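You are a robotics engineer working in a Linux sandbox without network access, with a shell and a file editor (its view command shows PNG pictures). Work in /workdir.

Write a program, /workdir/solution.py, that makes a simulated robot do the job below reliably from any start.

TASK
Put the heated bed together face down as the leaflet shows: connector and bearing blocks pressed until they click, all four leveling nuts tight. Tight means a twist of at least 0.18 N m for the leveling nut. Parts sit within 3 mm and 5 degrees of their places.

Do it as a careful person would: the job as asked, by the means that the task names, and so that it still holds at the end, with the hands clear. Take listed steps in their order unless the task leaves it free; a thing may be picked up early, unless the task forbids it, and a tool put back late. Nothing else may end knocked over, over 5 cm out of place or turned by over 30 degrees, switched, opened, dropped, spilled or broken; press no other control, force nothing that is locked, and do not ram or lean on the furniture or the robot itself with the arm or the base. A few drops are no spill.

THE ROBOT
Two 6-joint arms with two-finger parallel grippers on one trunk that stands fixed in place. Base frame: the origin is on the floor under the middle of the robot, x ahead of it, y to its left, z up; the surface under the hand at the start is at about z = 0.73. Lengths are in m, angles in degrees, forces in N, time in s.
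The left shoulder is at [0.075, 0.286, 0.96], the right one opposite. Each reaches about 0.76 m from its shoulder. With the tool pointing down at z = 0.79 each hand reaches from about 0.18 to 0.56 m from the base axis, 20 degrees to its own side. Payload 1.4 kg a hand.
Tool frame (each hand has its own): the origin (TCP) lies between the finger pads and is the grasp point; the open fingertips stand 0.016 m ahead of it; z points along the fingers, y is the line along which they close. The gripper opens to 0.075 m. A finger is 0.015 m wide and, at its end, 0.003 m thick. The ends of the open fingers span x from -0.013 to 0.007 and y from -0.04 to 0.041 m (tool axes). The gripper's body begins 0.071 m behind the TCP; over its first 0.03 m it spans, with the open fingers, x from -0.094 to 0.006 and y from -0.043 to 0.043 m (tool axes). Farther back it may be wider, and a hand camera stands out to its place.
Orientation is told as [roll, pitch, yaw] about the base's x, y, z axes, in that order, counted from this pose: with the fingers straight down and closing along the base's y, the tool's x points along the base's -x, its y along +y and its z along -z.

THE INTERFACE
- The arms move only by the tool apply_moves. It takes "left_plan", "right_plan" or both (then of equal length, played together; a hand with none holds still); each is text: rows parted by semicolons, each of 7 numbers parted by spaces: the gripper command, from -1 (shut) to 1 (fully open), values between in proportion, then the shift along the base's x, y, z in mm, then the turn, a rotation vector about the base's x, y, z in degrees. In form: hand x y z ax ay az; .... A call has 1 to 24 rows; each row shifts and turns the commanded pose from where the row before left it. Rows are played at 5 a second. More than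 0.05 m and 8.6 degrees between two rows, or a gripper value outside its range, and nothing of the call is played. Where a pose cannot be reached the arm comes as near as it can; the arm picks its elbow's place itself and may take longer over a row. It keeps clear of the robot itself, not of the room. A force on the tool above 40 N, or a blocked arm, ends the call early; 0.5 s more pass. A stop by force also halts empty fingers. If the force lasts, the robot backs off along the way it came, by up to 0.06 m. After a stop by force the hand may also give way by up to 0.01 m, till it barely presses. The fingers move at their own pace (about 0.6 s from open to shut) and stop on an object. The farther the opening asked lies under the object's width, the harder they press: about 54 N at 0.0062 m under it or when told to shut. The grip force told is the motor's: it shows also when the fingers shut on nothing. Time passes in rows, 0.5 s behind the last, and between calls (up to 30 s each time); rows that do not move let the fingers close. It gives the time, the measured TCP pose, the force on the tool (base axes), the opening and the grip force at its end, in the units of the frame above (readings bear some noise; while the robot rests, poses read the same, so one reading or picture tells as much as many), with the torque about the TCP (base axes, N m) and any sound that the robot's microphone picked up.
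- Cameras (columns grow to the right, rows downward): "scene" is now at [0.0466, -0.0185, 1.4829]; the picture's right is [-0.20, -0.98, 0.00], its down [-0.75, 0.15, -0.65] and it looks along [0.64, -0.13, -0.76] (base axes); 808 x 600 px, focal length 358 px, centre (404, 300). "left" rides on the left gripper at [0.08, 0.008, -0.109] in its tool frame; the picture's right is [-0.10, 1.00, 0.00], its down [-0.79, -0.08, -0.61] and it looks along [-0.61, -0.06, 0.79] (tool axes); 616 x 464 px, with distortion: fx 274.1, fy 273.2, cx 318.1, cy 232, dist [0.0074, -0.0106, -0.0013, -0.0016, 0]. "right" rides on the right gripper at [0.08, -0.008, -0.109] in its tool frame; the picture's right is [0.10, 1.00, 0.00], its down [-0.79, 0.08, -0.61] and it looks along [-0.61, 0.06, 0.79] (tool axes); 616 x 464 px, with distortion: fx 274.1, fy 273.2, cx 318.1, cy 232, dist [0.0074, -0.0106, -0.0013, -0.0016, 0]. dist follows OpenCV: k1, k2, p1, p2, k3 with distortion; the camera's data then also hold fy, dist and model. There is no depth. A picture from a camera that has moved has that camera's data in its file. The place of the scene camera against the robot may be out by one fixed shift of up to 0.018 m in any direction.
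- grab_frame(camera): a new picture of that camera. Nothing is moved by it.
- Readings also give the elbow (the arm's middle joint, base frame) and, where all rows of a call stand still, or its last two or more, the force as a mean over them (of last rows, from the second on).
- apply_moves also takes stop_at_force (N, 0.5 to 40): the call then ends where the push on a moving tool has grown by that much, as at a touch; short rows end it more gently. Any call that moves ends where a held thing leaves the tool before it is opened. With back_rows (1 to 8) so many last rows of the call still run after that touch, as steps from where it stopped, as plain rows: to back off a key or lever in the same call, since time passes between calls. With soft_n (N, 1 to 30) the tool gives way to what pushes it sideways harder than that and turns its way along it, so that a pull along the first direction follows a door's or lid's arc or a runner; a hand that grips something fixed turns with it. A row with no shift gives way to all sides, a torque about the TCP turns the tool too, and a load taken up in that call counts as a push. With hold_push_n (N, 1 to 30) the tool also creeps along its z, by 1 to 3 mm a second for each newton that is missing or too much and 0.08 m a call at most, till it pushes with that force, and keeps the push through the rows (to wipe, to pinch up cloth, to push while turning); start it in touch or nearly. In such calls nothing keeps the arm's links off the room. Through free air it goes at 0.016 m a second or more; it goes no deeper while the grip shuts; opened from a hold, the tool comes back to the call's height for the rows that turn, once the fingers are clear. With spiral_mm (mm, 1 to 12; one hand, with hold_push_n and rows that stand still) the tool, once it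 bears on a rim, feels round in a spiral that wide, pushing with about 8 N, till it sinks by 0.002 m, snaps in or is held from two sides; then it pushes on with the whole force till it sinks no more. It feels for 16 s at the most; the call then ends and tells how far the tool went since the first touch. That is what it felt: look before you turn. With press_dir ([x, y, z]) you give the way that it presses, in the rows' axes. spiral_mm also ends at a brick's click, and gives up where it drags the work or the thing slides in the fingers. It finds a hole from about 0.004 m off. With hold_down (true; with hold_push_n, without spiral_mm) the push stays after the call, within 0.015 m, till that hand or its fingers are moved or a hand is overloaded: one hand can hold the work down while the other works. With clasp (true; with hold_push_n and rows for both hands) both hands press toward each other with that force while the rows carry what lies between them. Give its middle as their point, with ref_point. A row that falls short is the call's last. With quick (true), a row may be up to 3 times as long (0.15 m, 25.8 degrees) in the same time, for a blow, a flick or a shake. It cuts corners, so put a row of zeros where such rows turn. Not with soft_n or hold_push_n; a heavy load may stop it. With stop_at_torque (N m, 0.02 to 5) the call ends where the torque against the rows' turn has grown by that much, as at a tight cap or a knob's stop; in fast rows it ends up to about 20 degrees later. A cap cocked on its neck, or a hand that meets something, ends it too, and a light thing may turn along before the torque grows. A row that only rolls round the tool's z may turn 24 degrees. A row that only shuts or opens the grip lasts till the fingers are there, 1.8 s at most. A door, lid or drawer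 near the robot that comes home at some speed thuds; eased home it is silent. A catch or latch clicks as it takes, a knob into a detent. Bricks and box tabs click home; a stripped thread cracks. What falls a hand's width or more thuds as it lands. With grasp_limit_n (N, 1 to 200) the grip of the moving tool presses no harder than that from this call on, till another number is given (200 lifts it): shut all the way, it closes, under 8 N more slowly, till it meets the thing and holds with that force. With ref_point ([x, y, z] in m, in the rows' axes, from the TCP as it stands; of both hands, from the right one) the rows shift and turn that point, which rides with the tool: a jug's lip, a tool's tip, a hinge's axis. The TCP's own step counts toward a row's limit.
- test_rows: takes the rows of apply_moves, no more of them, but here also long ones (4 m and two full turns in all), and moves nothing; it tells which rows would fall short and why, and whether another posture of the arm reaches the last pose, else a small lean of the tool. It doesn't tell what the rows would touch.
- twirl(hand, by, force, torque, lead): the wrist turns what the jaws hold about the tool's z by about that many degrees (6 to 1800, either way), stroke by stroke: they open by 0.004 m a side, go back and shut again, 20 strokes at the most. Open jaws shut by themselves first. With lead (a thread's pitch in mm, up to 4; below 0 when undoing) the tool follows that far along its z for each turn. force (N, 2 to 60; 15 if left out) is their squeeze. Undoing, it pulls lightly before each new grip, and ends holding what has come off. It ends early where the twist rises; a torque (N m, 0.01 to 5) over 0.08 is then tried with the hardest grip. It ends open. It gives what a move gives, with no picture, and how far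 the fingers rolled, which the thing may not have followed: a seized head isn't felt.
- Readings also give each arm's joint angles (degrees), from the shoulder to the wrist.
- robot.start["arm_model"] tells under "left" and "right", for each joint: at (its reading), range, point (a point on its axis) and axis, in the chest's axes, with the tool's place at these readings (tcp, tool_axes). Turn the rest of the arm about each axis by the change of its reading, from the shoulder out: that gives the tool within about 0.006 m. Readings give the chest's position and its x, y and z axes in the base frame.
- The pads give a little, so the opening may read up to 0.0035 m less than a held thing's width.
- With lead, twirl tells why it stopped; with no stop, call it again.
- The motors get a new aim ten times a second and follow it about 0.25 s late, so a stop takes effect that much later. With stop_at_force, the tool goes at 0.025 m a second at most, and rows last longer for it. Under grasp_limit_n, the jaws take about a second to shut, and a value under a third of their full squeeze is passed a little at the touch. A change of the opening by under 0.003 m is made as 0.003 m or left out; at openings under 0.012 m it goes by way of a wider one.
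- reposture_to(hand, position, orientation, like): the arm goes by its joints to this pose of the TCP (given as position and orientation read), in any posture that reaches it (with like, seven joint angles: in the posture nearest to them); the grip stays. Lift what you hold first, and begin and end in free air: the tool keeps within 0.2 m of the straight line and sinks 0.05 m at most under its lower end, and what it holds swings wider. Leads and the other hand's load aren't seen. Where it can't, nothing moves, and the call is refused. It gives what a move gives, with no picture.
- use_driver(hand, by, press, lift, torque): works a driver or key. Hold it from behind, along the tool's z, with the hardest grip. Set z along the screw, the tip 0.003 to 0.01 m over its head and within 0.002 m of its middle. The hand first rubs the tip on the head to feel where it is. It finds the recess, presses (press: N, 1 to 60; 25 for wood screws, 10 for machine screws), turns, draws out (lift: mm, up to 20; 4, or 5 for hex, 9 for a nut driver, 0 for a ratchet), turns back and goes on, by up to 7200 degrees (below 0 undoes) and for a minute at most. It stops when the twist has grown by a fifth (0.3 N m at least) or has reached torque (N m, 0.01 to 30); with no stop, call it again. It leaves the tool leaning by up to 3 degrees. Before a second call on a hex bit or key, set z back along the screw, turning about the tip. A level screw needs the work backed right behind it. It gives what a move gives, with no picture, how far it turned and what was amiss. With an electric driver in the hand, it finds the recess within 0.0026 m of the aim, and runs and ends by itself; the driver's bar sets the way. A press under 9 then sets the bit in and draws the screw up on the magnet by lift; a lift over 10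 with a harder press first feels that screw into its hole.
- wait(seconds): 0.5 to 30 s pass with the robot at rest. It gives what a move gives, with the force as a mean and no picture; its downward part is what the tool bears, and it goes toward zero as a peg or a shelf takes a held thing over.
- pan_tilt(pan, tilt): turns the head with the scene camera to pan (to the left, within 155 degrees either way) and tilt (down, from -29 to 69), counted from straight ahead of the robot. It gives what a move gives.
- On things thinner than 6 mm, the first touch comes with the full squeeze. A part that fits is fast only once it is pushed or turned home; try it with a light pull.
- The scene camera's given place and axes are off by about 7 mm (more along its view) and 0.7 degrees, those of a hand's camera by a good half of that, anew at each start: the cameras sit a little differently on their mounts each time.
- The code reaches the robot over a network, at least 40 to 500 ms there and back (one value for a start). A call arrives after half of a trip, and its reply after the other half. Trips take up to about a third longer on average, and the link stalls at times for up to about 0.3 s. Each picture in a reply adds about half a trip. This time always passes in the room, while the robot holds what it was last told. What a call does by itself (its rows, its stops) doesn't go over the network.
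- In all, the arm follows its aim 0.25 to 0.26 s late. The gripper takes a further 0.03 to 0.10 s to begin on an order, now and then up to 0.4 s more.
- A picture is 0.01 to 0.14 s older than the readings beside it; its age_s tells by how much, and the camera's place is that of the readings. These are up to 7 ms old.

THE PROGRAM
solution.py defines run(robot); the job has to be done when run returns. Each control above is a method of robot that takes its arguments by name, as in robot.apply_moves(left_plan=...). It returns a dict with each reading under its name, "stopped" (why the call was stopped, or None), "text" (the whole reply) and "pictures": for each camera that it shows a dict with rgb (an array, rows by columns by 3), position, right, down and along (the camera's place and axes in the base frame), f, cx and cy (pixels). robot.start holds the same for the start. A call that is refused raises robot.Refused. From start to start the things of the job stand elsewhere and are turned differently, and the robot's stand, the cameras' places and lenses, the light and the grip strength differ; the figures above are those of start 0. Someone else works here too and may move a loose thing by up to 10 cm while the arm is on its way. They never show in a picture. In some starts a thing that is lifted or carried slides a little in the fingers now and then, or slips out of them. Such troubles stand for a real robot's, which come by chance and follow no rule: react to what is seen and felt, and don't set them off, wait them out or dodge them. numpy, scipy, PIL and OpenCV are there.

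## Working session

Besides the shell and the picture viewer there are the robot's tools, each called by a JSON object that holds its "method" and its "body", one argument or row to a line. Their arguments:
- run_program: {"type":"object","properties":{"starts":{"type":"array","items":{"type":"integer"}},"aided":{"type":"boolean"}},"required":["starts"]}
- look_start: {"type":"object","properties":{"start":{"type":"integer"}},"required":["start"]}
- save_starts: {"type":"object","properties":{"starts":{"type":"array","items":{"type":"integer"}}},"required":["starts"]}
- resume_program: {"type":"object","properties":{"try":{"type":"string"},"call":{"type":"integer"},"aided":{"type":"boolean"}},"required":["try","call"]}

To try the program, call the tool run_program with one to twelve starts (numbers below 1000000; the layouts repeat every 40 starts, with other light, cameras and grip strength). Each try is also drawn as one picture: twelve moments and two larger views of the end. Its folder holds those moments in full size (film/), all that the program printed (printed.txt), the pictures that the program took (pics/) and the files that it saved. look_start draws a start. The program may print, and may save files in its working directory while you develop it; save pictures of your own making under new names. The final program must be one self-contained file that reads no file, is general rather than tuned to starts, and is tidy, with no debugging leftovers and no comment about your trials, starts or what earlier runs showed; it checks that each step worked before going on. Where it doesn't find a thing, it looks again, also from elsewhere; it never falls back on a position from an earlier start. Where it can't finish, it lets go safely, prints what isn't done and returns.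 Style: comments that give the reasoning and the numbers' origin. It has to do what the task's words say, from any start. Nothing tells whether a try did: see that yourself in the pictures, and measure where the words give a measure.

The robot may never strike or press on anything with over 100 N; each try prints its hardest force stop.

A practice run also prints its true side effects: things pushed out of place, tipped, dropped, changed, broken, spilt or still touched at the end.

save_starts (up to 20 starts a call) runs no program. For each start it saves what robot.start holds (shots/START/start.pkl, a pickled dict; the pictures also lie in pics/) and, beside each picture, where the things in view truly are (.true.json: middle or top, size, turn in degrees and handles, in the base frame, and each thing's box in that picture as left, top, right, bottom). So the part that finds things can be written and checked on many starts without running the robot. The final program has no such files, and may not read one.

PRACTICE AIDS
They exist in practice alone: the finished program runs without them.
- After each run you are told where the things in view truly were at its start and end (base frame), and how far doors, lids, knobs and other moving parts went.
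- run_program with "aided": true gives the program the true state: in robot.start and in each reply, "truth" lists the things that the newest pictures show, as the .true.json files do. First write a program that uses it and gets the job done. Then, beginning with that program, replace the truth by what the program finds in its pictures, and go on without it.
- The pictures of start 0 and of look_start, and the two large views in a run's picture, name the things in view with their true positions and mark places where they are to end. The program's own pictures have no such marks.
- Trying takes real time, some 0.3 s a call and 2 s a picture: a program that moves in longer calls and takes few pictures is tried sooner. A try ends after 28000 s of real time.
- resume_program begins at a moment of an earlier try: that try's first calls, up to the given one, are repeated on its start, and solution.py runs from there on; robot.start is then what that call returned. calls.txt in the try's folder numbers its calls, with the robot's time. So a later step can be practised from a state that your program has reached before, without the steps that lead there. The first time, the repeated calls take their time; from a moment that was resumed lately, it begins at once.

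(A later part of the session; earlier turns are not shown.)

```bash
cd /workdir && cat src/20_*.py src/30_*.py
```

```text
# ---------------------------------------------------------------------------
# The arm. Sizes and ranges are those of robot.start["arm_model"]. The six joints
# are: swing, shoulder, elbow, wrist pitch, wrist side and roll.
# ---------------------------------------------------------------------------

SIDES = ("left", "right")
ARM_BASE = {"left": np.array([0.06, 0.3, 0.96]), "right": np.array([0.06, -0.3, 0.96])}
SHOULDER_OUT, UPPER_ARM, WRIST_LINK = 0.02, 0.264, 0.074
FOREARM, ELBOW_BEND = math.hypot(0.245, 0.06), math.atan2(0.06, 0.245)
WRIST_TO_TCP = np.array([0.044, 0.0, 0.1663])
POINTING_DOWN = np.diag([-1.0, 1.0, -1.0])
# The ranges less some 5 degrees, which commands need to overcome friction; the elbow
# also keeps 18 degrees from being straight, where a pose no longer tells the joints.
JOINT_LOW, JOINT_HIGH = rad([-140, -80, 32, -82, -82, -113]), rad([140, 112, 165, 82, 82, 113])
LINK_MASSES = (1.47, 0.98, 0.47, 0.4, 0.75)  # kg, typical of such an arm; only their ratios matter
RESERVE = rad([3, 3, 12, 4, 4, 4])  # how far corrections may go beyond the ranges that are planned with
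FULL_OPENING = 75 * MM


def chain(side, q):
    """The tool's pose, and each joint's axis and a point on it."""
    swing = rot_z(q[0])
    shoulder = ARM_BASE[side] + swing[:, 0] * SHOULDER_OUT
    elbow = shoulder + (swing @ rot_y(q[1]))[:, 2] * UPPER_ARM
    pitch = elbow + (swing @ rot_y(q[1] + q[2] - ELBOW_BEND))[:, 2] * FOREARM
    pitched = swing @ rot_y(q[1] + q[2] + q[3] - np.pi)
    wrist = pitch - pitched[:, 2] * WRIST_LINK
    leaned = pitched @ rot_x(q[4])
    R = leaned @ rot_z(q[5]) @ POINTING_DOWN
    axes = np.array([UP, swing[:, 1], swing[:, 1], swing[:, 1], pitched[:, 0], leaned[:, 2]])
    return pose(R, wrist + R @ WRIST_TO_TCP), axes, np.array([ARM_BASE[side], shoulder, elbow, pitch, wrist, wrist])


def jacobian(side, q):
    T, axes, points = chain(side, q)
    return np.vstack([np.cross(axes, T[:3, 3] - points).T, axes.T])


def joints_for(side, T):
    """The joints that give a pose, or each of an array of poses, elbow up; not numbers where it is too far away."""
    x, y, z = (T[..., :3, 3] - T[..., :3, :3] @ WRIST_TO_TCP - ARM_BASE[side]).T
    swing, R = np.arctan2(y, x), (T[..., :3, :3] @ POINTING_DOWN).T
    ahead, across = np.cos(swing) * R[:, 0] + np.sin(swing) * R[:, 1], np.cos(swing) * R[:, 1] - np.sin(swing) * R[:, 0]
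    pitch, lean = np.arctan2(ahead[2], R[2, 2]), -np.arcsin(np.clip(across[2], -1, 1))
    r, z = np.hypot(x, y) - SHOULDER_OUT + WRIST_LINK * np.sin(pitch), z + WRIST_LINK * np.cos(pitch)
    c = (r * r + z * z - UPPER_ARM ** 2 - FOREARM ** 2) / (2 * UPPER_ARM * FOREARM)
    bend = np.arccos(np.where(np.abs(c) <= 1, c, np.nan))
    shoulder = np.arctan2(r, z) - np.arctan2(FOREARM * np.sin(bend), UPPER_ARM + FOREARM * c)
    elbow = bend + ELBOW_BEND
    return np.array([swing, shoulder, elbow, pitch + np.pi - shoulder - elbow, lean, np.arctan2(*across[:2])]).T


def weight_torques(side, q):
    """The torque that the arm's own weight puts on each joint."""
    T, axes, points = chain(side, q)
    centres = [*(points[1:4] + points[2:5]) / 2, points[4], points[4] + T[:3, :3] @ (0.01, 0, 0.07)]
    torques = np.zeros(6)
    for last, (mass, centre) in enumerate(zip(LINK_MASSES, centres), 2):
        arm = centre - points[:last]
        torques[:last] += 9.81 * mass * (arm[:, 0] * axes[:last, 1] - arm[:, 1] * axes[:last, 0])
    return torques


def read_tool(side, reply):
    roll, pitch, yaw = rad(reply[side + "_orientation"])
    return pose(rot_z(yaw) @ rot_y(pitch) @ rot_x(roll) @ POINTING_DOWN, reply[side + "_position"])


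def read_joints(side, reply):
    """Joints and pose are both told rounded (0.1 degree, 0.1 mm); together they tell the joints finer."""
    j, sign = rad(reply[side + "_joint angles"]), 1 if side == "right" else -1
    q = np.array([sign * j[0], j[1], j[3], j[4], -sign * (j[5] - np.pi / 2), -sign * j[6]])
    weight = np.array([rad(0.04) / (0.1 * MM)] * 3 + [0.8] * 3)
    J, gap = jacobian(side, q) * weight[:, None], difference(read_tool(side, reply), chain(side, q)[0]) * weight
    return q + np.linalg.solve(J.T @ J + np.eye(6), J.T @ gap)


# The links are not quite where the motors tell. What is unknown about that, as one vector for each arm:
OFFSET, SAG, PLAY, STAND, MOUNT = (slice(i, i + 6) for i in range(0, 30, 6))
ARM_GUESS = np.concatenate([np.zeros(6),                                # each joint's zero
                            rad([0, 0.04, 0.04, 0.28, 0.8, 0]),         # its sag for 1 N m
                            rad([0.18, 0.07, 0.02, 0.02, 0.08, 0.03]),  # half its play
                            rad([0, 0, 0, 0, -0.8, 0]),                 # how the robot stands
                            np.zeros(6)])                               # how the camera sits
ARM_DOUBT = np.concatenate([rad([0.8, 0.8, 0.8, 2.5, 2.5, 2.5]),
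                            rad([1e-4, 0.02, 0.03, 0.1, 0.3, 1e-4]),
                            rad([0.08, 0.05, 0.04, 0.04, 0.06, 0.04]),
                            [5 * MM, 5 * MM, 10 * MM], rad([0.4, 0.6, 1e-3]),
                            [3 * MM, 3 * MM, 6 * MM], rad([0.4, 0.4, 0.4])])

# Dry friction, per joint: by LAG a moving joint trails its command when it comes to rest. A joint at
# rest does not follow small commands at all, but a pulse of one row moves it by
# PULSE_GAIN * (height - PULSE_FLOOR), give or take PULSE_SCATTER. That allows steps of half a mm.
LAG = rad([0.25, 1.3, 0.9, 0.8, 0.5, 0.6])
STIFFNESS = np.array([80, 80, 80, 10, 10, 10])  # N m for each radian between command and joint
PULSE_FLOOR = rad([0.8, 2.45, 1.6, 1.1, 0.9, 1.0])
PULSE_GAIN = np.array([0.4, 0.55, 0.5, 0.36, 0.32, 0.33])
PULSE_SCATTER = rad([0.1, 0.11, 0.25, 0.09, 0.04, 0.08])


def quietest_step(J, miss):
    """The step against this miss by those joints that promise the least error: each one that is moved adds its
    scatter, and a small lean of the tool is a good price for a quiet wrist joint doing a big one's work."""
    levers, best = (J * J).sum(0), (np.inf, None)
    for used in (list(c) for n in range(1, 6) for c in itertools.combinations((0, 2, 3, 4, 5), n)):
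        step = np.zeros(6)
        step[used] = np.linalg.solve(J[:, used].T @ J[:, used] + np.diag(0.02 * levers[used]), J[:, used].T @ miss)
        error = ((miss - J @ step) ** 2).sum() + (levers * (PULSE_SCATTER ** 2 + 0.04 * step ** 2))[used].sum()
        best = min(best, (error, step), key=lambda b: b[0])
    return best[1]


class Arm:
    """One arm: its readings, its command, and what is known about where it truly is."""

    def __init__(self, robot, side):
        self.robot, self.side, self.errors = robot, side, ARM_GUESS.copy()
        self.reply = robot.start
        self.q, self.slack = read_joints(side, robot.start), np.zeros(6)
        self.command, self.grip = read_tool(side, robot.start), 1.0
        self.mount = inverse(self.command) @ View(robot.start["pictures"][side]).pose
        # Each for turning back and forth, as they differ; both are learnt on the way.
        self.lag, self.floor = np.array([LAG, LAG]), np.array([PULSE_FLOOR, PULSE_FLOOR])
        self.sounds, self.calibrated, self.adrift = [], False, False

    def reading(self, name):
        return self.reply[f"{self.side}_{name}"]

    @property
    def opening(self):
        return self.reading("opening")

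    def state(self, q=None):
        """All that the true pose depends on besides the errors."""
        q = self.q if q is None else q
        return q, weight_torques(self.side, q), self.slack

    def stand(self, errors):
        return moved(pose(p=ARM_BASE[self.side]), errors[STAND]) @ pose(p=-ARM_BASE[self.side])

    def tool(self, state=None, errors=None):
        """Where the tool truly is."""
        q, torques, slack = state or self.state()
        e = self.errors if errors is None else errors
        return self.stand(e) @ chain(self.side, q + e[OFFSET] + e[SAG] * torques - e[PLAY] * slack)[0]

    def camera(self, state=None, errors=None):
        e = self.errors if errors is None else errors
        return self.tool(state, e) @ self.mount @ moved(np.eye(4), e[MOUNT])

    def joints(self, T):
        """The readings at which the tool is truly at T, sag and play aside. T may be an array of poses."""
        return joints_for(self.side, inverse(self.stand(self.errors)) @ T) - self.errors[OFFSET]

    def solve(self, T, spare=0.0):
        """The readings at which the tool is truly at T, play aside; None if that is out of reach."""
        q = self.joints(T)
        if not ((q > JOINT_LOW + spare) & (q < JOINT_HIGH - spare)).all():
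            return None
        return q - self.errors[SAG] * weight_torques(self.side, q)

    def reach(self, T):
        q = self.solve(T, -RESERVE)
        if q is None:
            raise Trouble(f"the {self.side} hand does not reach {T[:3, 3].round(2)}")
        return q

    def note(self, reply, way=()):
        """Takes a reply in. way: the joints passed, which tell on which side of its play each joint ends."""
        q = read_joints(self.side, reply)
        play = np.maximum(self.errors[PLAY], rad(0.01))
        for step in np.diff([self.q, *way, q], axis=0):
            self.slack = np.clip(self.slack + step / play, -1, 1)
        self.q, self.reply = q, reply
        self.sounds += re.findall("snap|click|pop|crack", " ".join(re.findall("heard:.*", reply["text"])))

    def play(self, commands, way=(), **options):
        """Plays joint commands as rows. True if all ran; else the command is set anew where the arm is."""
        rows = []
        for q in commands:
            T = chain(self.side, q)[0]
            step = difference(T, self.command)
            parts = int(max(norm(step[:3]) / 0.049, norm(step[3:]) / rad(8.5))) + 1
            rows += [np.r_[self.grip, step[:3] / MM / parts, deg(step[3:]) / parts]] * parts
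            self.command = T
        for first in range(0, len(rows), 24):
            plan = ";".join(" ".join(f"{v:.5f}" for v in row) for row in rows[first:first + 24])
            reply = self.robot.apply_moves(**{self.side + "_plan": plan}, **options)
            self.note(reply, way if first + 24 >= len(rows) and not reply["stopped"] else ())
            if reply["stopped"]:
                self.command, self.adrift = read_tool(self.side, reply), True
                return False
        return True

    def anchor(self, q):
        """Rows are steps from the robot's own command, which it shifts after a stop or a row that fell short.
        Only reposture_to sets it outright. For free air."""
        self.command = chain(self.side, q)[0]
        R = self.command[:3, :3] @ POINTING_DOWN
        angles = deg([math.atan2(R[2, 1], R[2, 2]), -math.asin(R[2, 0]), heading(R)])
        self.note(self.robot.reposture_to(hand=self.side, position=self.command[:3, 3].tolist(),
                                          orientation=angles.tolist()))
        self.adrift = False

    def trailing(self, lead):
        """By how much the joints trail when they move forth (1) or back (-1)."""
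        return lead * np.where(lead > 0, self.lag[1], self.lag[0])

    def glide(self, way, free=False, **options):
        """Runs through these joints, one a row. The commands lead by the lag, so that the arm keeps to the way.
        free: nothing is touched, so what the joints fall short by tells their lag."""
        way = np.array([*way, way[-1]])
        lead, run, commands = np.zeros(6), np.zeros(6), []
        for step, q in zip(np.diff([self.q, *way], axis=0), way):
            lead, run = np.clip(lead + step / rad(0.25), -1, 1), np.where(run * step < 0, 0, run) + step
            commands.append(q + self.trailing(lead))
        done = self.play(commands, way[:-3], **options)
        short = (way[-1] - self.q) * np.sign(run)
        if done and free and not self.adrift and np.abs(short).max() < rad(1.5):
            learnt = (run > 0).astype(int), np.arange(6)
            self.lag[learnt] = np.clip(self.lag[learnt] + 0.3 * short * (np.abs(run) > rad(1.5)), 0, 2.5 * LAG)
        P('glide', self.side, done, free, deg(short), deg(run), file='glides')  #D
        return done

    def pulse(self, step):
        """Moves the joints by about that step (2 degrees at most) and leaves the motors without strain."""
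        start, slack, up, active = self.q, self.slack, (step > 0).astype(int), step != 0
        floor = self.floor[up, np.arange(6)]
        if not self.play([start, start + np.sign(step) * floor + step / PULSE_GAIN, start]):
            return False
        self.slack = np.where(active, self.slack, slack)  # what the other joints' readings did is noise
        # Friction differs with posture and load, so the floor is set right by what came of the pulse.
        done = (self.q - start) * np.sign(step)
        short = np.where(done < rad(0.03), np.maximum(np.abs(step), rad(0.15)), np.abs(step) - done) / PULSE_GAIN
        trust = 0.4 / (1 + np.abs(step) / rad(0.5))
        self.floor[up, np.arange(6)] = np.clip(floor + active * trust * short, 0.4 * PULSE_FLOOR, 2.4 * PULSE_FLOOR)
        return True

    def levers(self, point):
        """How each joint moves a point given in the tool's axes."""
        J = jacobian(self.side, self.q)
        J[:3] += np.cross(J[3:].T, self.tool()[:3, :3] @ point).T
        return J

    def gap(self, T, point):
        """The motion from where the tool is to T, as that of a point given in the tool's axes."""
        return difference(T @ pose(p=point), self.tool() @ pose(p=point))

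    def aim(self, T, point, within, heights, pulses=8):
        """Pulses the tool to a place between these heights over T, from which the shoulder alone brings it to T.
        A single joint's way is the only one that friction cannot bend. within: the allowed miss across, in
        lean and in turn. True if that was reached."""
        scale = np.array(within)[[0, 0, 0, 1, 1, 2]]
        for left in range(pulses, -1, -1):
            J, gap = self.levers(point), self.gap(T, point)
            lowered = (np.eye(6) - np.outer(J[:, 1], np.eye(6)[2]) / J[2, 1]) / scale[:, None]
            miss, step = lowered @ gap, np.zeros(6)
            if max(norm(miss[:2]), norm(miss[3:5]), abs(miss[5])) > 1:
                step = quietest_step(lowered @ J, miss)
                step += np.maximum(self.errors[PLAY], 0) * (np.sign(step) - self.slack) * (step != 0)
            height = J[2] @ step - gap[2]
            if not heights[0] < height < heights[1]:
                step[1] = (np.mean(heights) - height) / J[2, 1]
            if not step.any():
                return True
            if not left or not self.pulse(step * min(1.0, rad(2) / np.abs(step).max())):
                return False

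    def lower(self, depth, point):
        """Lets the shoulder alone take the point down by that much, or press with 0.4 N for each mm left.
        The first row goes further, to break the joint loose."""
        shoulder, lag = np.eye(6)[1], self.lag[1, 1]
        command = self.q + shoulder * (lag - depth / self.levers(point)[2, 1])
        self.play([command + shoulder * max(0, self.q[1] + lag + LAG[1] - command[1]), command, command])
        return command

    def wobble(self, command, size, twist):
        """The soft wrist joints strain round in a circle about the command, twice. A part that bears on the
        flank of a round tip slides downhill more easily than uphill, so this works it onto the peg."""
        turns = np.arange(12) * np.pi / 3
        sway = np.c_[np.zeros((12, 3)), np.cos(turns), np.sin(turns), np.sin(turns / 2)]
        self.play([*(command + sway * (LAG + (0, 0, 0, size, 0.7 * size, twist))), command])

    def strain(self, force, point):
        """How far the command has to be ahead of the joints to bear straight down at the point with that force:
        by what each joint's spring needs for its share, and by its friction."""
        torques = -force * self.levers(point)[2]
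        return torques / STIFFNESS + self.trailing(np.clip(torques / (LAG * STIFFNESS), -1, 1))

    def set_opening(self, opening, squeeze=None):
        """Works the fingers while the arm stands still; four rows, as they take 0.6 s and may begin late."""
        self.grip = float(np.clip(2 * opening / FULL_OPENING - 1, -1, 1))
        self.play([self.q] * 4, **({"grasp_limit_n": squeeze} if squeeze else {}))


# ---------------------------------------------------------------------------
# The plate as a gauge. Its bright rim is a square of known size, so each picture
# of it tells where the camera is. A Kalman filter learns from that both where the
# plate lies and by how much each arm's readings are off.
# ---------------------------------------------------------------------------

RIM_HALF = 74 * MM  # to the middle of the bright line, which is 2 mm wide
RIM_OUT = np.repeat([rot_z(k * np.pi / 2)[:, 0] for k in range(4)], 48, axis=0)
RIM_ALONG = np.cross(UP, RIM_OUT)
RIM = RIM_OUT * RIM_HALF + RIM_ALONG * np.tile(np.linspace(-70, 70, 48), 4)[:, None] * MM
# What the arm's model leaves unexplained in a camera's pose.
POSE_NOISE = np.diag([(0.2 * MM) ** 2] * 3 + [rad(0.08) ** 2] * 3)


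def plate_contrast(view, poses, sigma):
    """For poses of the plate in the camera's axes: how far it is colourless inside and board or table outside."""
    green, value = view.greenness(), view.rgb.max(2)
    board = ramp(green, 0.05, 0.15)
    level = np.median(value[green > 0.15]) if (green > 0.15).any() else 100.0
    ground = blurred(np.maximum(board, ramp(value / level, 1.0, 1.3)).astype(np.float32), sigma)
    rim, out = RIM[2::4], RIM_OUT[2::4]
    points = np.vstack([rim - 5 * MM * out, rim + 7 * MM * out - 6 * MM * UP])
    pixels = view.lens(points @ poses[:, :3, :3].transpose(0, 2, 1) + poses[:, None, :3, 3])
    seen, level = view.shows(pixels), sample(ground, pixels)
    return ((level[:, len(rim):] - level[:, :len(rim)]) * (seen[:, len(rim):] & seen[:, :len(rim)])).mean(1)


def search_plate(view):
    """The plate's pose, but for quarter turns, from a picture of the whole table; and how clearly it shows."""
    def best(xs, ys, turns):
        poses = np.array([pose(rot_z(turn), (x, y, PLATE_Z)) for turn in turns for x in xs for y in ys])
        scores = plate_contrast(view, inverse(view.pose) @ poses, 1.5)
        return poses[scores.argmax()], scores.max()

    T, _ = best(np.arange(0.25, 0.78, 0.01), np.arange(-0.4, 0.4, 0.01), rad(np.arange(0, 90, 10)))
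    near = np.arange(-5, 6) * 2 * MM
    return best(T[0, 3] + near, T[1, 3] + near, heading(T) + rad(np.arange(-8, 9, 2)))


def socket_side(view, T):
    """A score for each quarter turn of T: the white lettering lies opposite the white socket."""
    x, y = np.meshgrid(np.arange(-28, 28.1, 1.0), np.arange(50, 66, 1.0))
    strip = np.stack([x, y, 0 * x], -1).reshape(-1, 3) * MM
    ends = np.abs(strip[:, 0]) > 18 * MM
    white, scores = view.rgb.min(2), []
    for k in range(4):
        turned = T @ pose(rot_z(k * np.pi / 2))
        socket = sample(white, view.project(apply(turned, strip + 6 * MM * UP)))
        letters = sample(white, view.project(apply(turned, -strip)))
        scores.append(socket[~ends].mean() - socket[ends].mean() + letters[ends].mean())
    return np.array(scores)


def rim_points(view, T, reach, hidden):
    """Looks for the bright line within reach (pixels) of where T puts it: model points, pixels, normals."""
    pixels = view.lens(apply(T, RIM))
    normals = unit(view.lens(apply(T, RIM + MM * RIM_ALONG)) - pixels) @ [[0, -1], [1, 0]]
    across = ((view.lens(apply(T, RIM + MM * RIM_OUT)) - pixels) * normals).sum(1)
    normals *= np.sign(across)[:, None]
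    s = np.arange(-reach - 7, reach + 7.01, 0.25)
    profiles = sample(view.rgb[..., ::2].min(2), pixels[:, None] + normals[:, None] * s[:, None], cv2.INTER_CUBIC)
    slope = np.gradient(cv2.GaussianBlur(profiles, (9, 1), 1.5), axis=1)
    half = np.round(np.clip(np.abs(across), 0.9, 5) * 4).astype(int)[:, None]
    middles, rows = np.flatnonzero(np.abs(s) <= reach), np.arange(len(RIM))[:, None]
    strength = np.minimum(slope[rows, middles - half], -1.5 * slope[rows, middles + half])
    middle, offset = middles[strength.argmax(1)][:, None], 0
    for sign in (1, -1):  # the line's middle lies halfway between its rising and its falling flank
        window = middle - sign * half + np.arange(-3, 4)
        peak = window[rows, (sign * slope[rows, window]).argmax(1)[:, None]]
        a, b, c = (sign * slope[rows, peak + np.arange(-1, 2)]).T
        offset += (s[peak[:, 0]] + 0.25 * np.clip(0.5 * (a - c) / np.minimum(a - 2 * b + c, -1e-6), -1, 1)) / 2
    visible = view.shows(pixels) & ~hidden
    found = visible & (strength.max(1) > 1)
    return RIM[found], (pixels + normals * offset[:, None])[found], normals[found], visible.sum()


def fit_pose(expected, doubt, step, groups, sigma, rounds=3):
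    """Robust Gauss-Newton for the small motion of a thing from its expected pose, with covariance doubt.
    groups: (view, camera from outer axes, model points, pixels, normals). Gives motion, covariance, residuals."""
    prior = np.linalg.inv(doubt)
    for _ in range(rounds):
        T, rows, gaps = moved(expected, step), [], []
        for view, into, points, pixels, normals in groups:
            arms = points @ T[:3, :3].T
            local = apply(into, arms + T[:3, 3])
            gaps.append(((view.lens(local) - pixels) * normals).sum(1))
            n = normals * view.focal / local[:, 2:]
            pull = np.c_[n, -(n * local[:, :2]).sum(1) / local[:, 2]] @ into[:3, :3]
            rows.append(np.hstack([pull, np.cross(arms, pull)]))
        J, gaps = np.vstack(rows), np.concatenate(gaps)
        weights = (0.7 * sigma * (1 + (gaps / sigma) ** 2)) ** -2
        covariance = np.linalg.inv(J.T @ (J * weights[:, None]) + prior)
        step = step - covariance @ (J.T @ (weights * gaps) + prior @ step)
    return step, covariance, gaps


def draw_plate(view, expected, doubt):
    """Where the plate is too uncertain to look for a thin line: draws poses, and narrows down on those that
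    fit the colours. Gives the plate's motion from its expected pose."""
    random, step, spread = np.random.default_rng(0), np.zeros(6), doubt
    for sigma in (8, 6, 4, 3, 2, 2):
        steps = step + random.normal(size=(600, 6)) @ np.linalg.cholesky(spread * 2).T
        scores = plate_contrast(view, np.array([moved(expected, s) for s in steps]), sigma)
        scores -= 0.002 * (steps @ np.linalg.inv(doubt) * steps).sum(1)
        elite = steps[np.argsort(-scores)[:25]]
        step, spread = elite.mean(0), np.cov(elite.T) + 0.02 * spread
    return step


def rim_hidden(T, covers):
    """The rim points that the camera sees at under 15 degrees (they glare) or behind one of the covers,
    which are (shape, pose on the plate). T: the plate in the camera's axes."""
    eye = inverse(T)[:3, 3]
    hidden = unit(eye - RIM)[:, 2] < math.sin(rad(15))
    for shape, place in covers:
        hidden |= shape.hides(apply(inverse(place), RIM), apply(inverse(place), eye), 1.5 * MM)
    return hidden


def fit_plate(view, expected, doubt, covers, carriage, step, widest):
    """Fits the rim, beginning at that motion from its expected pose (camera's axes). A carriage that is in place
    hides much of the rim but is as good a gauge itself; carriage is its pose on the plate, or None. Gives the
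    motion, its covariance, and the numbers of edge points that agree and that should be visible."""
    hidden = rim_hidden(moved(expected, step), covers)
    sight = carriage is not None and Sight(view, CARRIAGE, [c for c in covers if c[0] is not CARRIAGE.shape])
    for reach, sigma in ((widest, 0.4 * widest), (0.6 * widest, 0.2 * widest), (3, 0.7), (2, 0.35)):
        *found, visible = rim_points(view, moved(expected, step), reach, hidden)
        groups = [(view, np.eye(4), *found)]
        if sight:  # its edges are less sharp, so every second point will do
            view.pose = inverse(moved(expected, step))
            points, pixels, normals = (a[::2] for a in sight.edge_points(carriage, reach)[2:])
            groups.append((view, np.eye(4), apply(carriage, points), pixels, normals))
            visible += len(points)
        step, covariance, gaps = fit_pose(expected, doubt, step, groups, sigma)
    return step, covariance, (np.abs(gaps) < np.where(np.arange(len(gaps)) < len(found[0]), 0.5, 0.8)).sum(), visible


class Gauge:
    """The filter. Its state: the errors of the left arm, of the right arm, and the plate's x, y and turn."""

    def __init__(self, arms, plate):
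        self.arms, self.plate = arms, plate
        self.forget()

    def forget(self):
        self.covariance = np.diag(np.r_[ARM_DOUBT, ARM_DOUBT, 0, 0, 0] ** 2)
        self.loosen(12 * MM, rad(3))

    def loosen(self, shift, turn):
        """The plate may have been moved by about that much."""
        self.covariance[-3:, -3:] += np.diag([shift ** 2, shift ** 2, turn ** 2])

    def update(self, arm, view, covers=(), carriage=None, strained=False):
        """Learns from a hand camera's picture and sets the picture's pose. Gives the number of edge points that
        were used: 0 if too few are in view, None if the plate is not where it should be."""
        def seen_from_camera(change):
            plate = moved(self.plate, np.array([change[-3], change[-2], 0, 0, 0, change[-1]]))
            return inverse(arm.camera(view.state, arm.errors + change[:30])) @ plate

        expected = seen_from_camera(np.zeros(33))
        first = 30 * SIDES.index(arm.side)
        C = np.zeros((6, 63))
        C[:, np.r_[first:first + 30, 60:63]] = np.transpose(
            [difference(seen_from_camera(change), expected) for change in np.eye(33) * 1e-6]) / 1e-6
        lever = np.eye(6)  # the camera's own small turns show as shifts of the plate
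        lever[:3, 3:] = np.cross(expected[:3, 3] - (0, 0, 0.13), np.eye(3))
        doubt = C @ self.covariance @ C.T + lever @ POSE_NOISE @ lever.T * (60 if strained else 1)
        view.pose = self.plate @ inverse(expected)
        in_view = (view.shows(view.lens(apply(expected, RIM))) & ~rim_hidden(expected, covers)).sum()
        if carriage is not None:
            in_view += view.shows(view.lens(apply(expected @ carriage, CARRIAGE.shape.points))).sum() // 5
        if in_view < 30 or norm(expected[:3, 3]) > 0.5:
            return 0
        blur = math.sqrt(np.trace(doubt[:3, :3])) * view.focal[0] / norm(expected[:3, 3])  # in pixels
        fit = functools.partial(fit_plate, view, expected, doubt, covers, carriage)
        fits = [fit(np.zeros(6), np.clip(3 * blur, 4, 10))]
        if blur > 3 and fits[0][2] < max(0.8 * fits[0][3], 100):
            fits.append(fit(draw_plate(view, expected, doubt), 10))
        step, covariance, agree, visible = max(fits, key=lambda result: result[2])
        P(arm.side, arm.reply['time'], 'S' * strained, carriage is not None, in_view, agree, visible, 'blur', blur, 'chi', step @ np.linalg.solve(doubt, step), mmdeg(step), file='gauge')  #D
        if agree < max(0.5 * visible, 15) or step @ np.linalg.solve(doubt, step) > 60:
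            view.pose = self.plate @ inverse(expected)
            return None
        if strained:
            view.pose = self.plate @ inverse(moved(expected, step))
            return agree
        gain = self.covariance @ C.T @ np.linalg.inv(doubt)
        change = gain @ step
        self.covariance -= gain @ (doubt - covariance) @ gain.T
        self.covariance = (self.covariance + self.covariance.T) / 2
        for i, side in enumerate(SIDES):
            self.arms[side].errors += change[30 * i:30 * i + 30]
        self.plate = moved(self.plate, np.array([change[-3], change[-2], 0, 0, 0, change[-1]]))
        view.pose = self.plate @ inverse(moved(expected, step))
        return agree
```

```bash
cd /workdir && cat src/40_*.py src/50_*.py
```

```text
# ---------------------------------------------------------------------------
# Finding the parts: first as spots in a view from above that is put together
# from several pictures, then exactly, by fitting their edges.
# ---------------------------------------------------------------------------

CELL = 2.5 * MM
MAP_X, MAP_Y = np.meshgrid(np.arange(0.17, 0.84, CELL), np.arange(-0.6, 0.6, CELL), indexing="ij")


def from_above(views, heights, images):
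    """Lays images(view), a list of them, onto the table's map and averages over the views, the sharper ones
    counting more. Gives the maps, and where any view saw the table."""
    points = np.stack([MAP_X, MAP_Y, heights + 0 * MAP_X], -1).astype(np.float32)
    total, weights = 0, 0
    for view in views:
        pixels, ray = view.project(points).astype(np.float32), view.eye - points
        distance = np.linalg.norm(ray, axis=-1)
        weight = view.shows(pixels) * (ray[..., 2] / distance) ** 3 / distance
        total = total + np.array([sample(image.astype(np.float32), pixels) for image in images(view)]) * weight
        weights = weights + weight
    return (total / np.maximum(weights, 1e-9)).astype(np.float32), weights > 0.2


def outline_match(image, shape, turns, band):
    """The pose on the map where the image is highest in a band within the shape's outline and lowest in one
    around it, and that contrast."""
    n = int((shape.radius + band) / CELL) + 2
    best, cells = (-np.inf, None), np.stack(np.mgrid[-n:n + 1, -n:n + 1], -1).reshape(-1, 2) * CELL
    for turn in turns:
        points = np.c_[cells, np.full(len(cells), shape.corners[:, 2].min() + 2 * MM)] @ rot_z(turn)
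        inside = (shape.distance(points) < 0).reshape(2 * n + 1, -1).astype(np.uint8)
        square = np.ones((2 * round(band / CELL) + 1,) * 2, np.uint8)
        inner, outer = inside - cv2.erode(inside, square), cv2.dilate(inside, square) - inside
        scores = cv2.filter2D(image, -1, (inner / inner.sum() - outer / outer.sum()).astype(np.float32))
        i = np.unravel_index(scores.argmax(), scores.shape)
        best = max(best, (scores[i], pose(rot_z(turn), (MAP_X[i], MAP_Y[i], BOARD_Z))), key=lambda b: b[0])
    return best[::-1]


def find_board(views):
    (green,), _ = from_above(views, BOARD_Z, lambda view: [ramp(view.greenness(), 0.05, 0.15)])
    T, _ = outline_match(green, BOARD, rad(np.arange(0, 180, 4)), 25 * MM)
    T, contrast = outline_match(green, BOARD, heading(T) + rad(np.arange(-4, 4.1, 0.4)), 8 * MM)
    if contrast < 0.3:
        raise Trouble("the work board is not to be seen")
    return T if T[0, 1] > 0 else T @ pose(rot_z(np.pi))


def ground(board, points):
    """The height of the board or the table under these points."""
    local = apply(inverse(board), points)
    return np.where((np.abs(local[..., :2]) < BOARD_HALF).all(-1), BOARD_Z, TABLE_Z)


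def spots(views, board, kinds):
    """For each kind, the places that have its colour and size, as (strength, point), the clearest first."""
    def images(view):
        red, blue, light = view.colours
        return [view.tint(kind) for kind in kinds] + [ramp(blue + 0.15 * red, 0.1, -0.2) * ramp(red, 0.3, 0.5), light]

    def disc(image, inner, outer):
        distance = np.hypot(*np.mgrid[-16:17, -16:17]) * CELL
        kernel = ((distance >= inner) & (distance < outer)).astype(np.float32)
        return cv2.filter2D(image, -1, kernel / kernel.sum())

    heights = ground(board, np.stack([MAP_X, MAP_Y, 0 * MAP_X], -1)) + 10 * MM
    (*maps, brass, light), seen = from_above(views, heights, images)
    # Just behind the board stands the leaflet, with pictures of all the parts.
    local = apply(inverse(board), np.stack([MAP_X, MAP_Y, 0 * MAP_X], -1))
    seen &= local[..., 1] < 0.185
    found = {}
    for kind, image in zip(kinds, maps):
        if kind is CARRIAGE:
            T, contrast = outline_match(image * seen, kind.shape, rad(np.arange(0, 180, 5)), 10 * MM)
            found[kind] = [(contrast, T[:3, 3] + 12 * MM * UP)]
            continue
        around = disc(image, 1.3 * kind.spot, 2 * kind.spot)
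        strength = disc(image, 0, kind.spot) - 1.5 * around
        if kind is NUT:  # shadows are dark, too, but have no brass in the middle
            strength = (strength + around) * ramp(disc(brass, 0, 7 * MM) - disc(brass, 9 * MM, 16 * MM), -0.03, 0.1)
        if kind is CONNECTOR:  # on the white table only its shading gives it away
            even = cv2.medianBlur(np.clip(light * 100 + 128, 0, 255).astype(np.uint8), 21) / 100 - 1.28
            uneven = np.minimum(np.abs(light - even), 0.3).astype(np.float32)
            shading = disc(uneven, 0, 1.3 * kind.spot) - disc(uneven, 2 * kind.spot, 3 * kind.spot)
            strength = np.maximum(strength, 4 * shading * ramp(disc(image, 0, 1.5 * kind.spot), 0.5, 0.8))
        strength = strength * seen
        peaks = np.argwhere((strength >= cv2.dilate(strength, np.ones((11, 11)))) & (strength > 0.08))
        found[kind] = sorted(((strength[i, j], np.array([MAP_X[i, j], MAP_Y[i, j], heights[i, j]])) for i, j in peaks),
                             key=lambda spot: -spot[0])
    return found


class Sight:
    """One picture, prepared for fitting one kind of part. blockers: (shape, pose) of what may hide it."""

    def __init__(self, view, kind, blockers=()):
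        self.view, self.shape, self.blockers = view, kind.shape, blockers
        self.tint = view.tint(kind).astype(np.float32)
        self.near_tint = 0.3 + 0.7 * cv2.dilate(self.tint, np.ones((5, 5)))
        smooth = blurred(view.rgb, 0.6)
        self.slopes = [cv2.Sobel(smooth, -1, dx, 1 - dx, scale=1 / 8) for dx in (1, 0)]

    def edges(self, T):
        """The edge points in sight, with their pixels and normals; and which lie on the outline, where the
        normal points outwards."""
        view, eye = self.view, apply(inverse(T), self.view.eye)
        points, tangents = self.shape.edges(eye)
        world = apply(T, points)
        pixels = view.project(world)
        keep = view.shows(pixels) & ~self.shape.hides(points, eye, -0.15 * MM)
        for shape, place in self.blockers:
            keep &= ~shape.hides(apply(inverse(place), world), apply(inverse(place), view.eye), -0.3 * MM)
        points, tangents, pixels = points[keep], tangents[keep], pixels[keep]
        rays = unit(points - eye)
        sideways = unit(np.cross(rays, tangents))
        normals = unit(view.project(apply(T, points + 0.1 * MM * tangents)) - pixels) @ [[0, -1], [1, 0]]
        normals *= np.sign(((view.project(apply(T, points + 0.1 * MM * sideways)) - pixels) * normals).sum(1))[:, None]
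        left, right = (self.shape.hides(points + s * MM * sideways + 0.2 * rays, eye, 0) for s in (1, -1))
        normals[left & ~right] *= -1
        return points, pixels, normals, left != right

    def crossing(self, pixels, normals):
        """How strongly the colour changes across these edges and not along them, 0 to 1."""
        gx, gy = (sample(slope, pixels) for slope in self.slopes)
        nx, ny = normals[..., :1], normals[..., 1:]
        across, along = np.linalg.norm(gx * nx + gy * ny, axis=-1), np.linalg.norm(gx * ny - gy * nx, axis=-1)
        return np.maximum(across - along, 0) / (across + 12) * sample(self.near_tint, pixels)

    def match(self, T, shifts):
        """How well the part at T fits the picture for each of these shifts in pixels, about 0 to 1."""
        _, pixels, normals, outline = self.edges(T)
        if outline.sum() < 8:
            return np.zeros(len(shifts))
        if len(shifts) > 1:
            pixels, normals, outline = (a[::len(a) // 70 + 1] for a in (pixels, normals, outline))
        at = pixels + shifts[:, None]
        inside, outside = (sample(self.tint, (at + s * normals)[:, outline]) for s in (-2.5, 2.5))
        return self.crossing(at, normals).mean(1) + 0.3 * (inside - 0.7 * outside).mean(1)

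    def edge_points(self, T, reach):
        """For each edge point, the clearest change of colour within reach pixels; as a group for fit_pose."""
        points, pixels, normals, _ = self.edges(T)
        s = np.arange(-reach - 0.75, reach + 0.76, 0.25)
        at = pixels[:, None] + normals[:, None] * s[:, None]
        profiles = sample(self.view.rgb, at, cv2.INTER_CUBIC)
        slope = np.linalg.norm(profiles[:, 4:] - profiles[:, :-4], axis=2)
        a, b, c = slope[:, :-2], slope[:, 1:-1], slope[:, 2:]
        worth = ((b >= a) & (b > c) & (b > 7)) * np.sqrt(b) * np.exp(-(s[3:-3] / reach) ** 2)
        worth = worth * sample(self.near_tint, at[:, 3:-3])
        pick = np.arange(len(points)), worth.argmax(1)
        offset = s[3:-3][pick[1]] + 0.125 * (a - c)[pick] / np.minimum((a - 2 * b + c)[pick], -1e-6)
        found = worth[pick] > 0
        targets = pixels + normals * offset[:, None]
        return self.view, inverse(self.view.pose), points[found], targets[found], normals[found]


def refine(sights, expected, doubt, start=None, reaches=(4, 3, 2, 1.5, 1.5)):
    """The pose that fits the edges best, given its expected value and covariance (about the part's middle);
    and how well it fits."""
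    middle = pose(p=sights[0].shape.centre)
    step = np.zeros(6) if start is None else difference(start @ middle, expected @ middle)
    for reach in reaches:
        T = moved(expected @ middle, step) @ inverse(middle)
        groups = [sight.edge_points(T, reach) for sight in sights]
        groups = [(view, into, points - middle[:3, 3], *rest) for view, into, points, *rest in groups]
        step, _, _ = fit_pose(expected @ middle, doubt, step, groups, reach / 3, rounds=2)
    T = moved(expected @ middle, step) @ inverse(middle)
    return T, np.mean([sight.match(T, np.zeros((1, 2)))[0] for sight in sights])


def spread(shift, turn, axes=np.eye(3), lever=np.zeros(3)):
    """A pose's covariance from its doubts along and about these axes, in mm and degrees.
    lever: from the point about which the thing turns to its middle."""
    A = np.kron(np.eye(2), axes)
    A[:3, 3:] = np.cross(axes.T, lever).T
    return A @ np.diag(np.r_[np.multiply(shift, (MM,) * 3), rad(np.multiply(turn, (1,) * 3))] ** 2) @ A.T


def likely_poses(sights, turns, point, reach, count):
    """Tries the part in each of these turns within reach of the point. Gives the best few poses."""
    centre, tried = sights[0].shape.centre, []
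    for R in turns:
        T, score = pose(R, point - R @ centre), 0
        normal, wanted = np.diag([1e-3, 1e-3, 0.02]), np.zeros(3)  # with one picture, the height stays
        for sight in sights:
            size = sight.view.pixel_size(point)
            steps = np.arange(-reach / size, reach / size + 1, 2)
            shifts = np.stack(np.meshgrid(steps, steps), -1).reshape(-1, 2)
            scores = sight.match(T, shifts)
            score += scores.max()
            J = (sight.view.project(point + MM * np.eye(3)) - sight.view.project(point)).T / MM * size
            normal, wanted = normal + J.T @ J, wanted + J.T @ shifts[scores.argmax()] * size
        tried.append((score, shifted(T, np.linalg.solve(normal, wanted))))
    best = []
    for _, T in sorted(tried, key=lambda t: -t[0]):
        if len(best) < count and all(norm(difference(T, other)[3:]) > rad(16) for other in best):
            best.append(T)
    return best


def board_edge(board, point):
    """How far the point lies outside the board's nearest edge, and that edge's outward direction."""
    local = apply(inverse(board), point)[:2]
    beyond = np.abs(local) - BOARD_HALF
    axis = beyond.argmax()
    return beyond[axis], board[:3, axis] * np.sign(local[axis])


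def laid_flat(kind, T):
    """T turned about the part's middle into the rest that it is within 7 degrees of; None if there is none."""
    for rest in kind.rests:
        up = T[:3, :3] @ rest[2]
        if not kind.period and abs(rest[2, 2]) < 0.5:  # a round part may lie on any line of its side
            up = unit(UP - T[:3, 2] * T[2, 2])
        if angle_between(up, UP) < rad(7):
            return turned(T, turn_onto(up, UP), apply(T, kind.shape.centre))
    return None


def headings(kind, rest, step):
    """The turns about the vertical that make a difference to a part that lies this way."""
    span = kind.period if abs(rest[2, 2]) > 0.99 else np.pi if kind in (SHORT_SPACER, TALL_SPACER) else 2 * np.pi
    return np.arange(0, max(span - 1e-6, 1e-6), step)


def fit_part(kind, views, board, point, blockers, thorough):
    """The pose of a part that lies near the point, and how well that fits the pictures. Parts lie flat or lean
    on the board's edge; thorough also tries further from the point, and leaning any way."""
    sights, leans = [Sight(view, kind, blockers) for view in views], [np.eye(3)]
    beyond, outward = board_edge(board, point)
    if thorough:
        leans += [rot(rot_z(a)[0] * rad(27)) for a in rad(np.arange(0, 360, 72))]
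    elif abs(beyond) < kind.shape.radius + 6 * MM and kind is not CARRIAGE:
        leans += [rot(np.cross(UP, outward) * rad(lean)) for lean in (18, 36)]
    step, fits = min(rad(15), 4 * MM / kind.shape.radius) * (1.5 if thorough else 1), []
    for rests in (kind.rests[:1], kind.rests[1:]):  # the other rests are tried unless upright fits beyond doubt
        turns = [lean @ rot_z(turn) @ rest for rest in rests for turn in headings(kind, rest, step) for lean in leans]
        if turns and not any(score > 0.8 for _, score in fits):
            starts = likely_poses(sights, turns, point, (22 if thorough else 11) * MM, 5)
            fits += [refine(sights, T, spread(4, 12)) for T in starts]
    T, score = max(fits, key=lambda fit: fit[1])
    flat = laid_flat(kind, T)
    if flat is None:
        return T, score
    # What all but lies flat does lie flat, and then the fit has only three unknowns.
    sink = ground(board, apply(flat, kind.shape.centre)) - lowest(kind, flat)
    flat = shifted(flat, sink * UP * (abs(sink) < 2.5 * MM))
    level = refine(sights, flat, spread((2, 2, 0.7), (0.3, 0.3, 5)), reaches=(2, 1.5, 1.5))
    return level if level[1] > 0.85 * score else (T, score)


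# ---------------------------------------------------------------------------
# Getting about. One arm works at a time while the other waits at its side.
# ---------------------------------------------------------------------------

# The assembly's top is at 0.795; nothing else on the table is as tall.
SAFE_Z = 0.812
# The plate that carries both arms: it reaches 0.16 m ahead, at a height of 0.89 m.
STAND_FRONT, STAND_HALF_WIDTH, STAND_TOP = 0.19, 0.47, 0.93
ARM_STAND = Shape([(0, 165, -450, 450, 880, 910)], step=100)


def tool_axes(azimuth, tilt, lean=0.0):
    """Fingers down with the camera looking towards azimuth, then tilted that way, then leaned sideways."""
    return rot_z(azimuth) @ rot_y(-tilt) @ rot_x(lean) @ POINTING_DOWN


def bearing(arm, point):
    return math.atan2(point[1] - ARM_BASE[arm.side][1], point[0] - ARM_BASE[arm.side][0])


def hand_points(T, opening=FULL_OPENING):
    return apply(T, gripper_points(round(opening / MM))[0])


def hits_stand(points):
    return ((points[:, 0] < STAND_FRONT) & (np.abs(points[:, 1]) < STAND_HALF_WIDTH) & (points[:, 2] < STAND_TOP)).any()


def eased(n):
    """n shares of a way that begins and ends gently."""
    t = np.arange(1, n + 1) / n
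    return 0.5 * t + 0.5 * t * t * (3 - 2 * t)


def straight(arm, goal, step=8 * MM, **options):
    """Takes the tool along a straight way, by about that step a row."""
    start = arm.tool()
    gap = difference(goal, start)
    n = int(max(norm(gap[:3]) / step, norm(gap[3:]) / rad(6))) + 1
    return arm.glide([arm.reach(moved(start, gap * t)) for t in eased(n)], **options)


def rise(arm, height):
    """Straight up as far as the reach allows."""
    start = arm.tool()
    way = [arm.solve(shifted(start, height * t * UP), -RESERVE) for t in eased(int(height / (8 * MM)) + 1)]
    arm.glide([arm.q] + [q for q in way if q is not None])


def travel(arm, q, load=np.zeros((0, 3))):
    """Goes to these joints over the top of everything. load: the corners of what is held, in the tool's axes."""
    points = np.vstack([gripper_points(round(arm.opening / MM))[0], load])

    def lifted(q, z):
        """The shoulder is drawn back until the hand is high enough, which no reach can hinder."""
        for _ in range(4):
            T = arm.tool(arm.state(q))
            world = apply(T, points)
            short = max(z - world[:, 2].min(), 0.02 * hits_stand(world))
            if short < 2 * MM:
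                break
            q = q - np.eye(6)[1] * short / max(0.2, norm((T[:3, 3] - ARM_BASE[arm.side])[:2]))
        return q

    def risen(q):
        """The way straight up from these joints to the safe height."""
        T = arm.tool(arm.state(q))
        height = SAFE_Z - apply(T, points)[:, 2].min()
        n = int(height / (15 * MM)) + 1 if height > 4 * MM else 0
        way = [arm.solve(shifted(T, UP * height * t), -RESERVE) for t in eased(n)]
        return [q] + [p for p in way if p is not None]

    up, down = risen(arm.q), risen(q)[::-1]
    gap = down[0] - up[-1]
    shift = difference(chain(arm.side, down[0])[0], chain(arm.side, up[-1])[0])
    n = int(max(np.abs(gap).max() / rad(6), norm(shift[:3]) / 0.03, norm(shift[3:]) / rad(6))) + 1
    across = [lifted(up[-1] + gap * t, SAFE_Z) for t in eased(n)]
    if not arm.glide(up[1:] + across + down[1:] + [q], free=True):
        raise Trouble(f"the {arm.side} arm was stopped on its way: {arm.reply['stopped']}")
    if arm.adrift or (np.abs(arm.q - q) > 1.5 * LAG + rad(0.5)).any():
        arm.anchor(q)


def park(arm):
    """Beside the table's near corner, out of the scene camera's way and of the other arm's."""
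    out = 1 if arm.side == "left" else -1
    q = arm.reach(pose(tool_axes(out * rad(15), 0), (0.29, out * 0.43, 0.96)))
    if np.abs(q - arm.q).max() > rad(5):
        travel(arm, q)


def viewpoints(arm, point, aside, least):
    """Joints and camera poses that show the point from the safe height and at least that far off, by the angle
    aside clear of the fingertips."""
    out = []
    for turn, tilt in itertools.product(rad(np.arange(-75, 76, 25)), rad(np.arange(-24, 41, 8))):
        T = pose(tool_axes(bearing(arm, point) + turn, tilt))
        eye = (T @ arm.mount)[:3, 3]
        ray = rot(T[:3, 1] * aside) @ unit(-eye)
        nearest = (SAFE_Z + 2 * MM - hand_points(T)[:, 2].min() + eye[2] - point[2]) / max(-ray[2], 0.05)
        for distance in max(nearest, least) + np.array([0, 0.04, 0.09]):
            there = shifted(T, point - distance * ray - eye)
            q = arm.solve(there)
            if distance < 0.45 and q is not None and not hits_stand(hand_points(there)):
                out.append((q, there @ arm.mount))
                break
    return out
```

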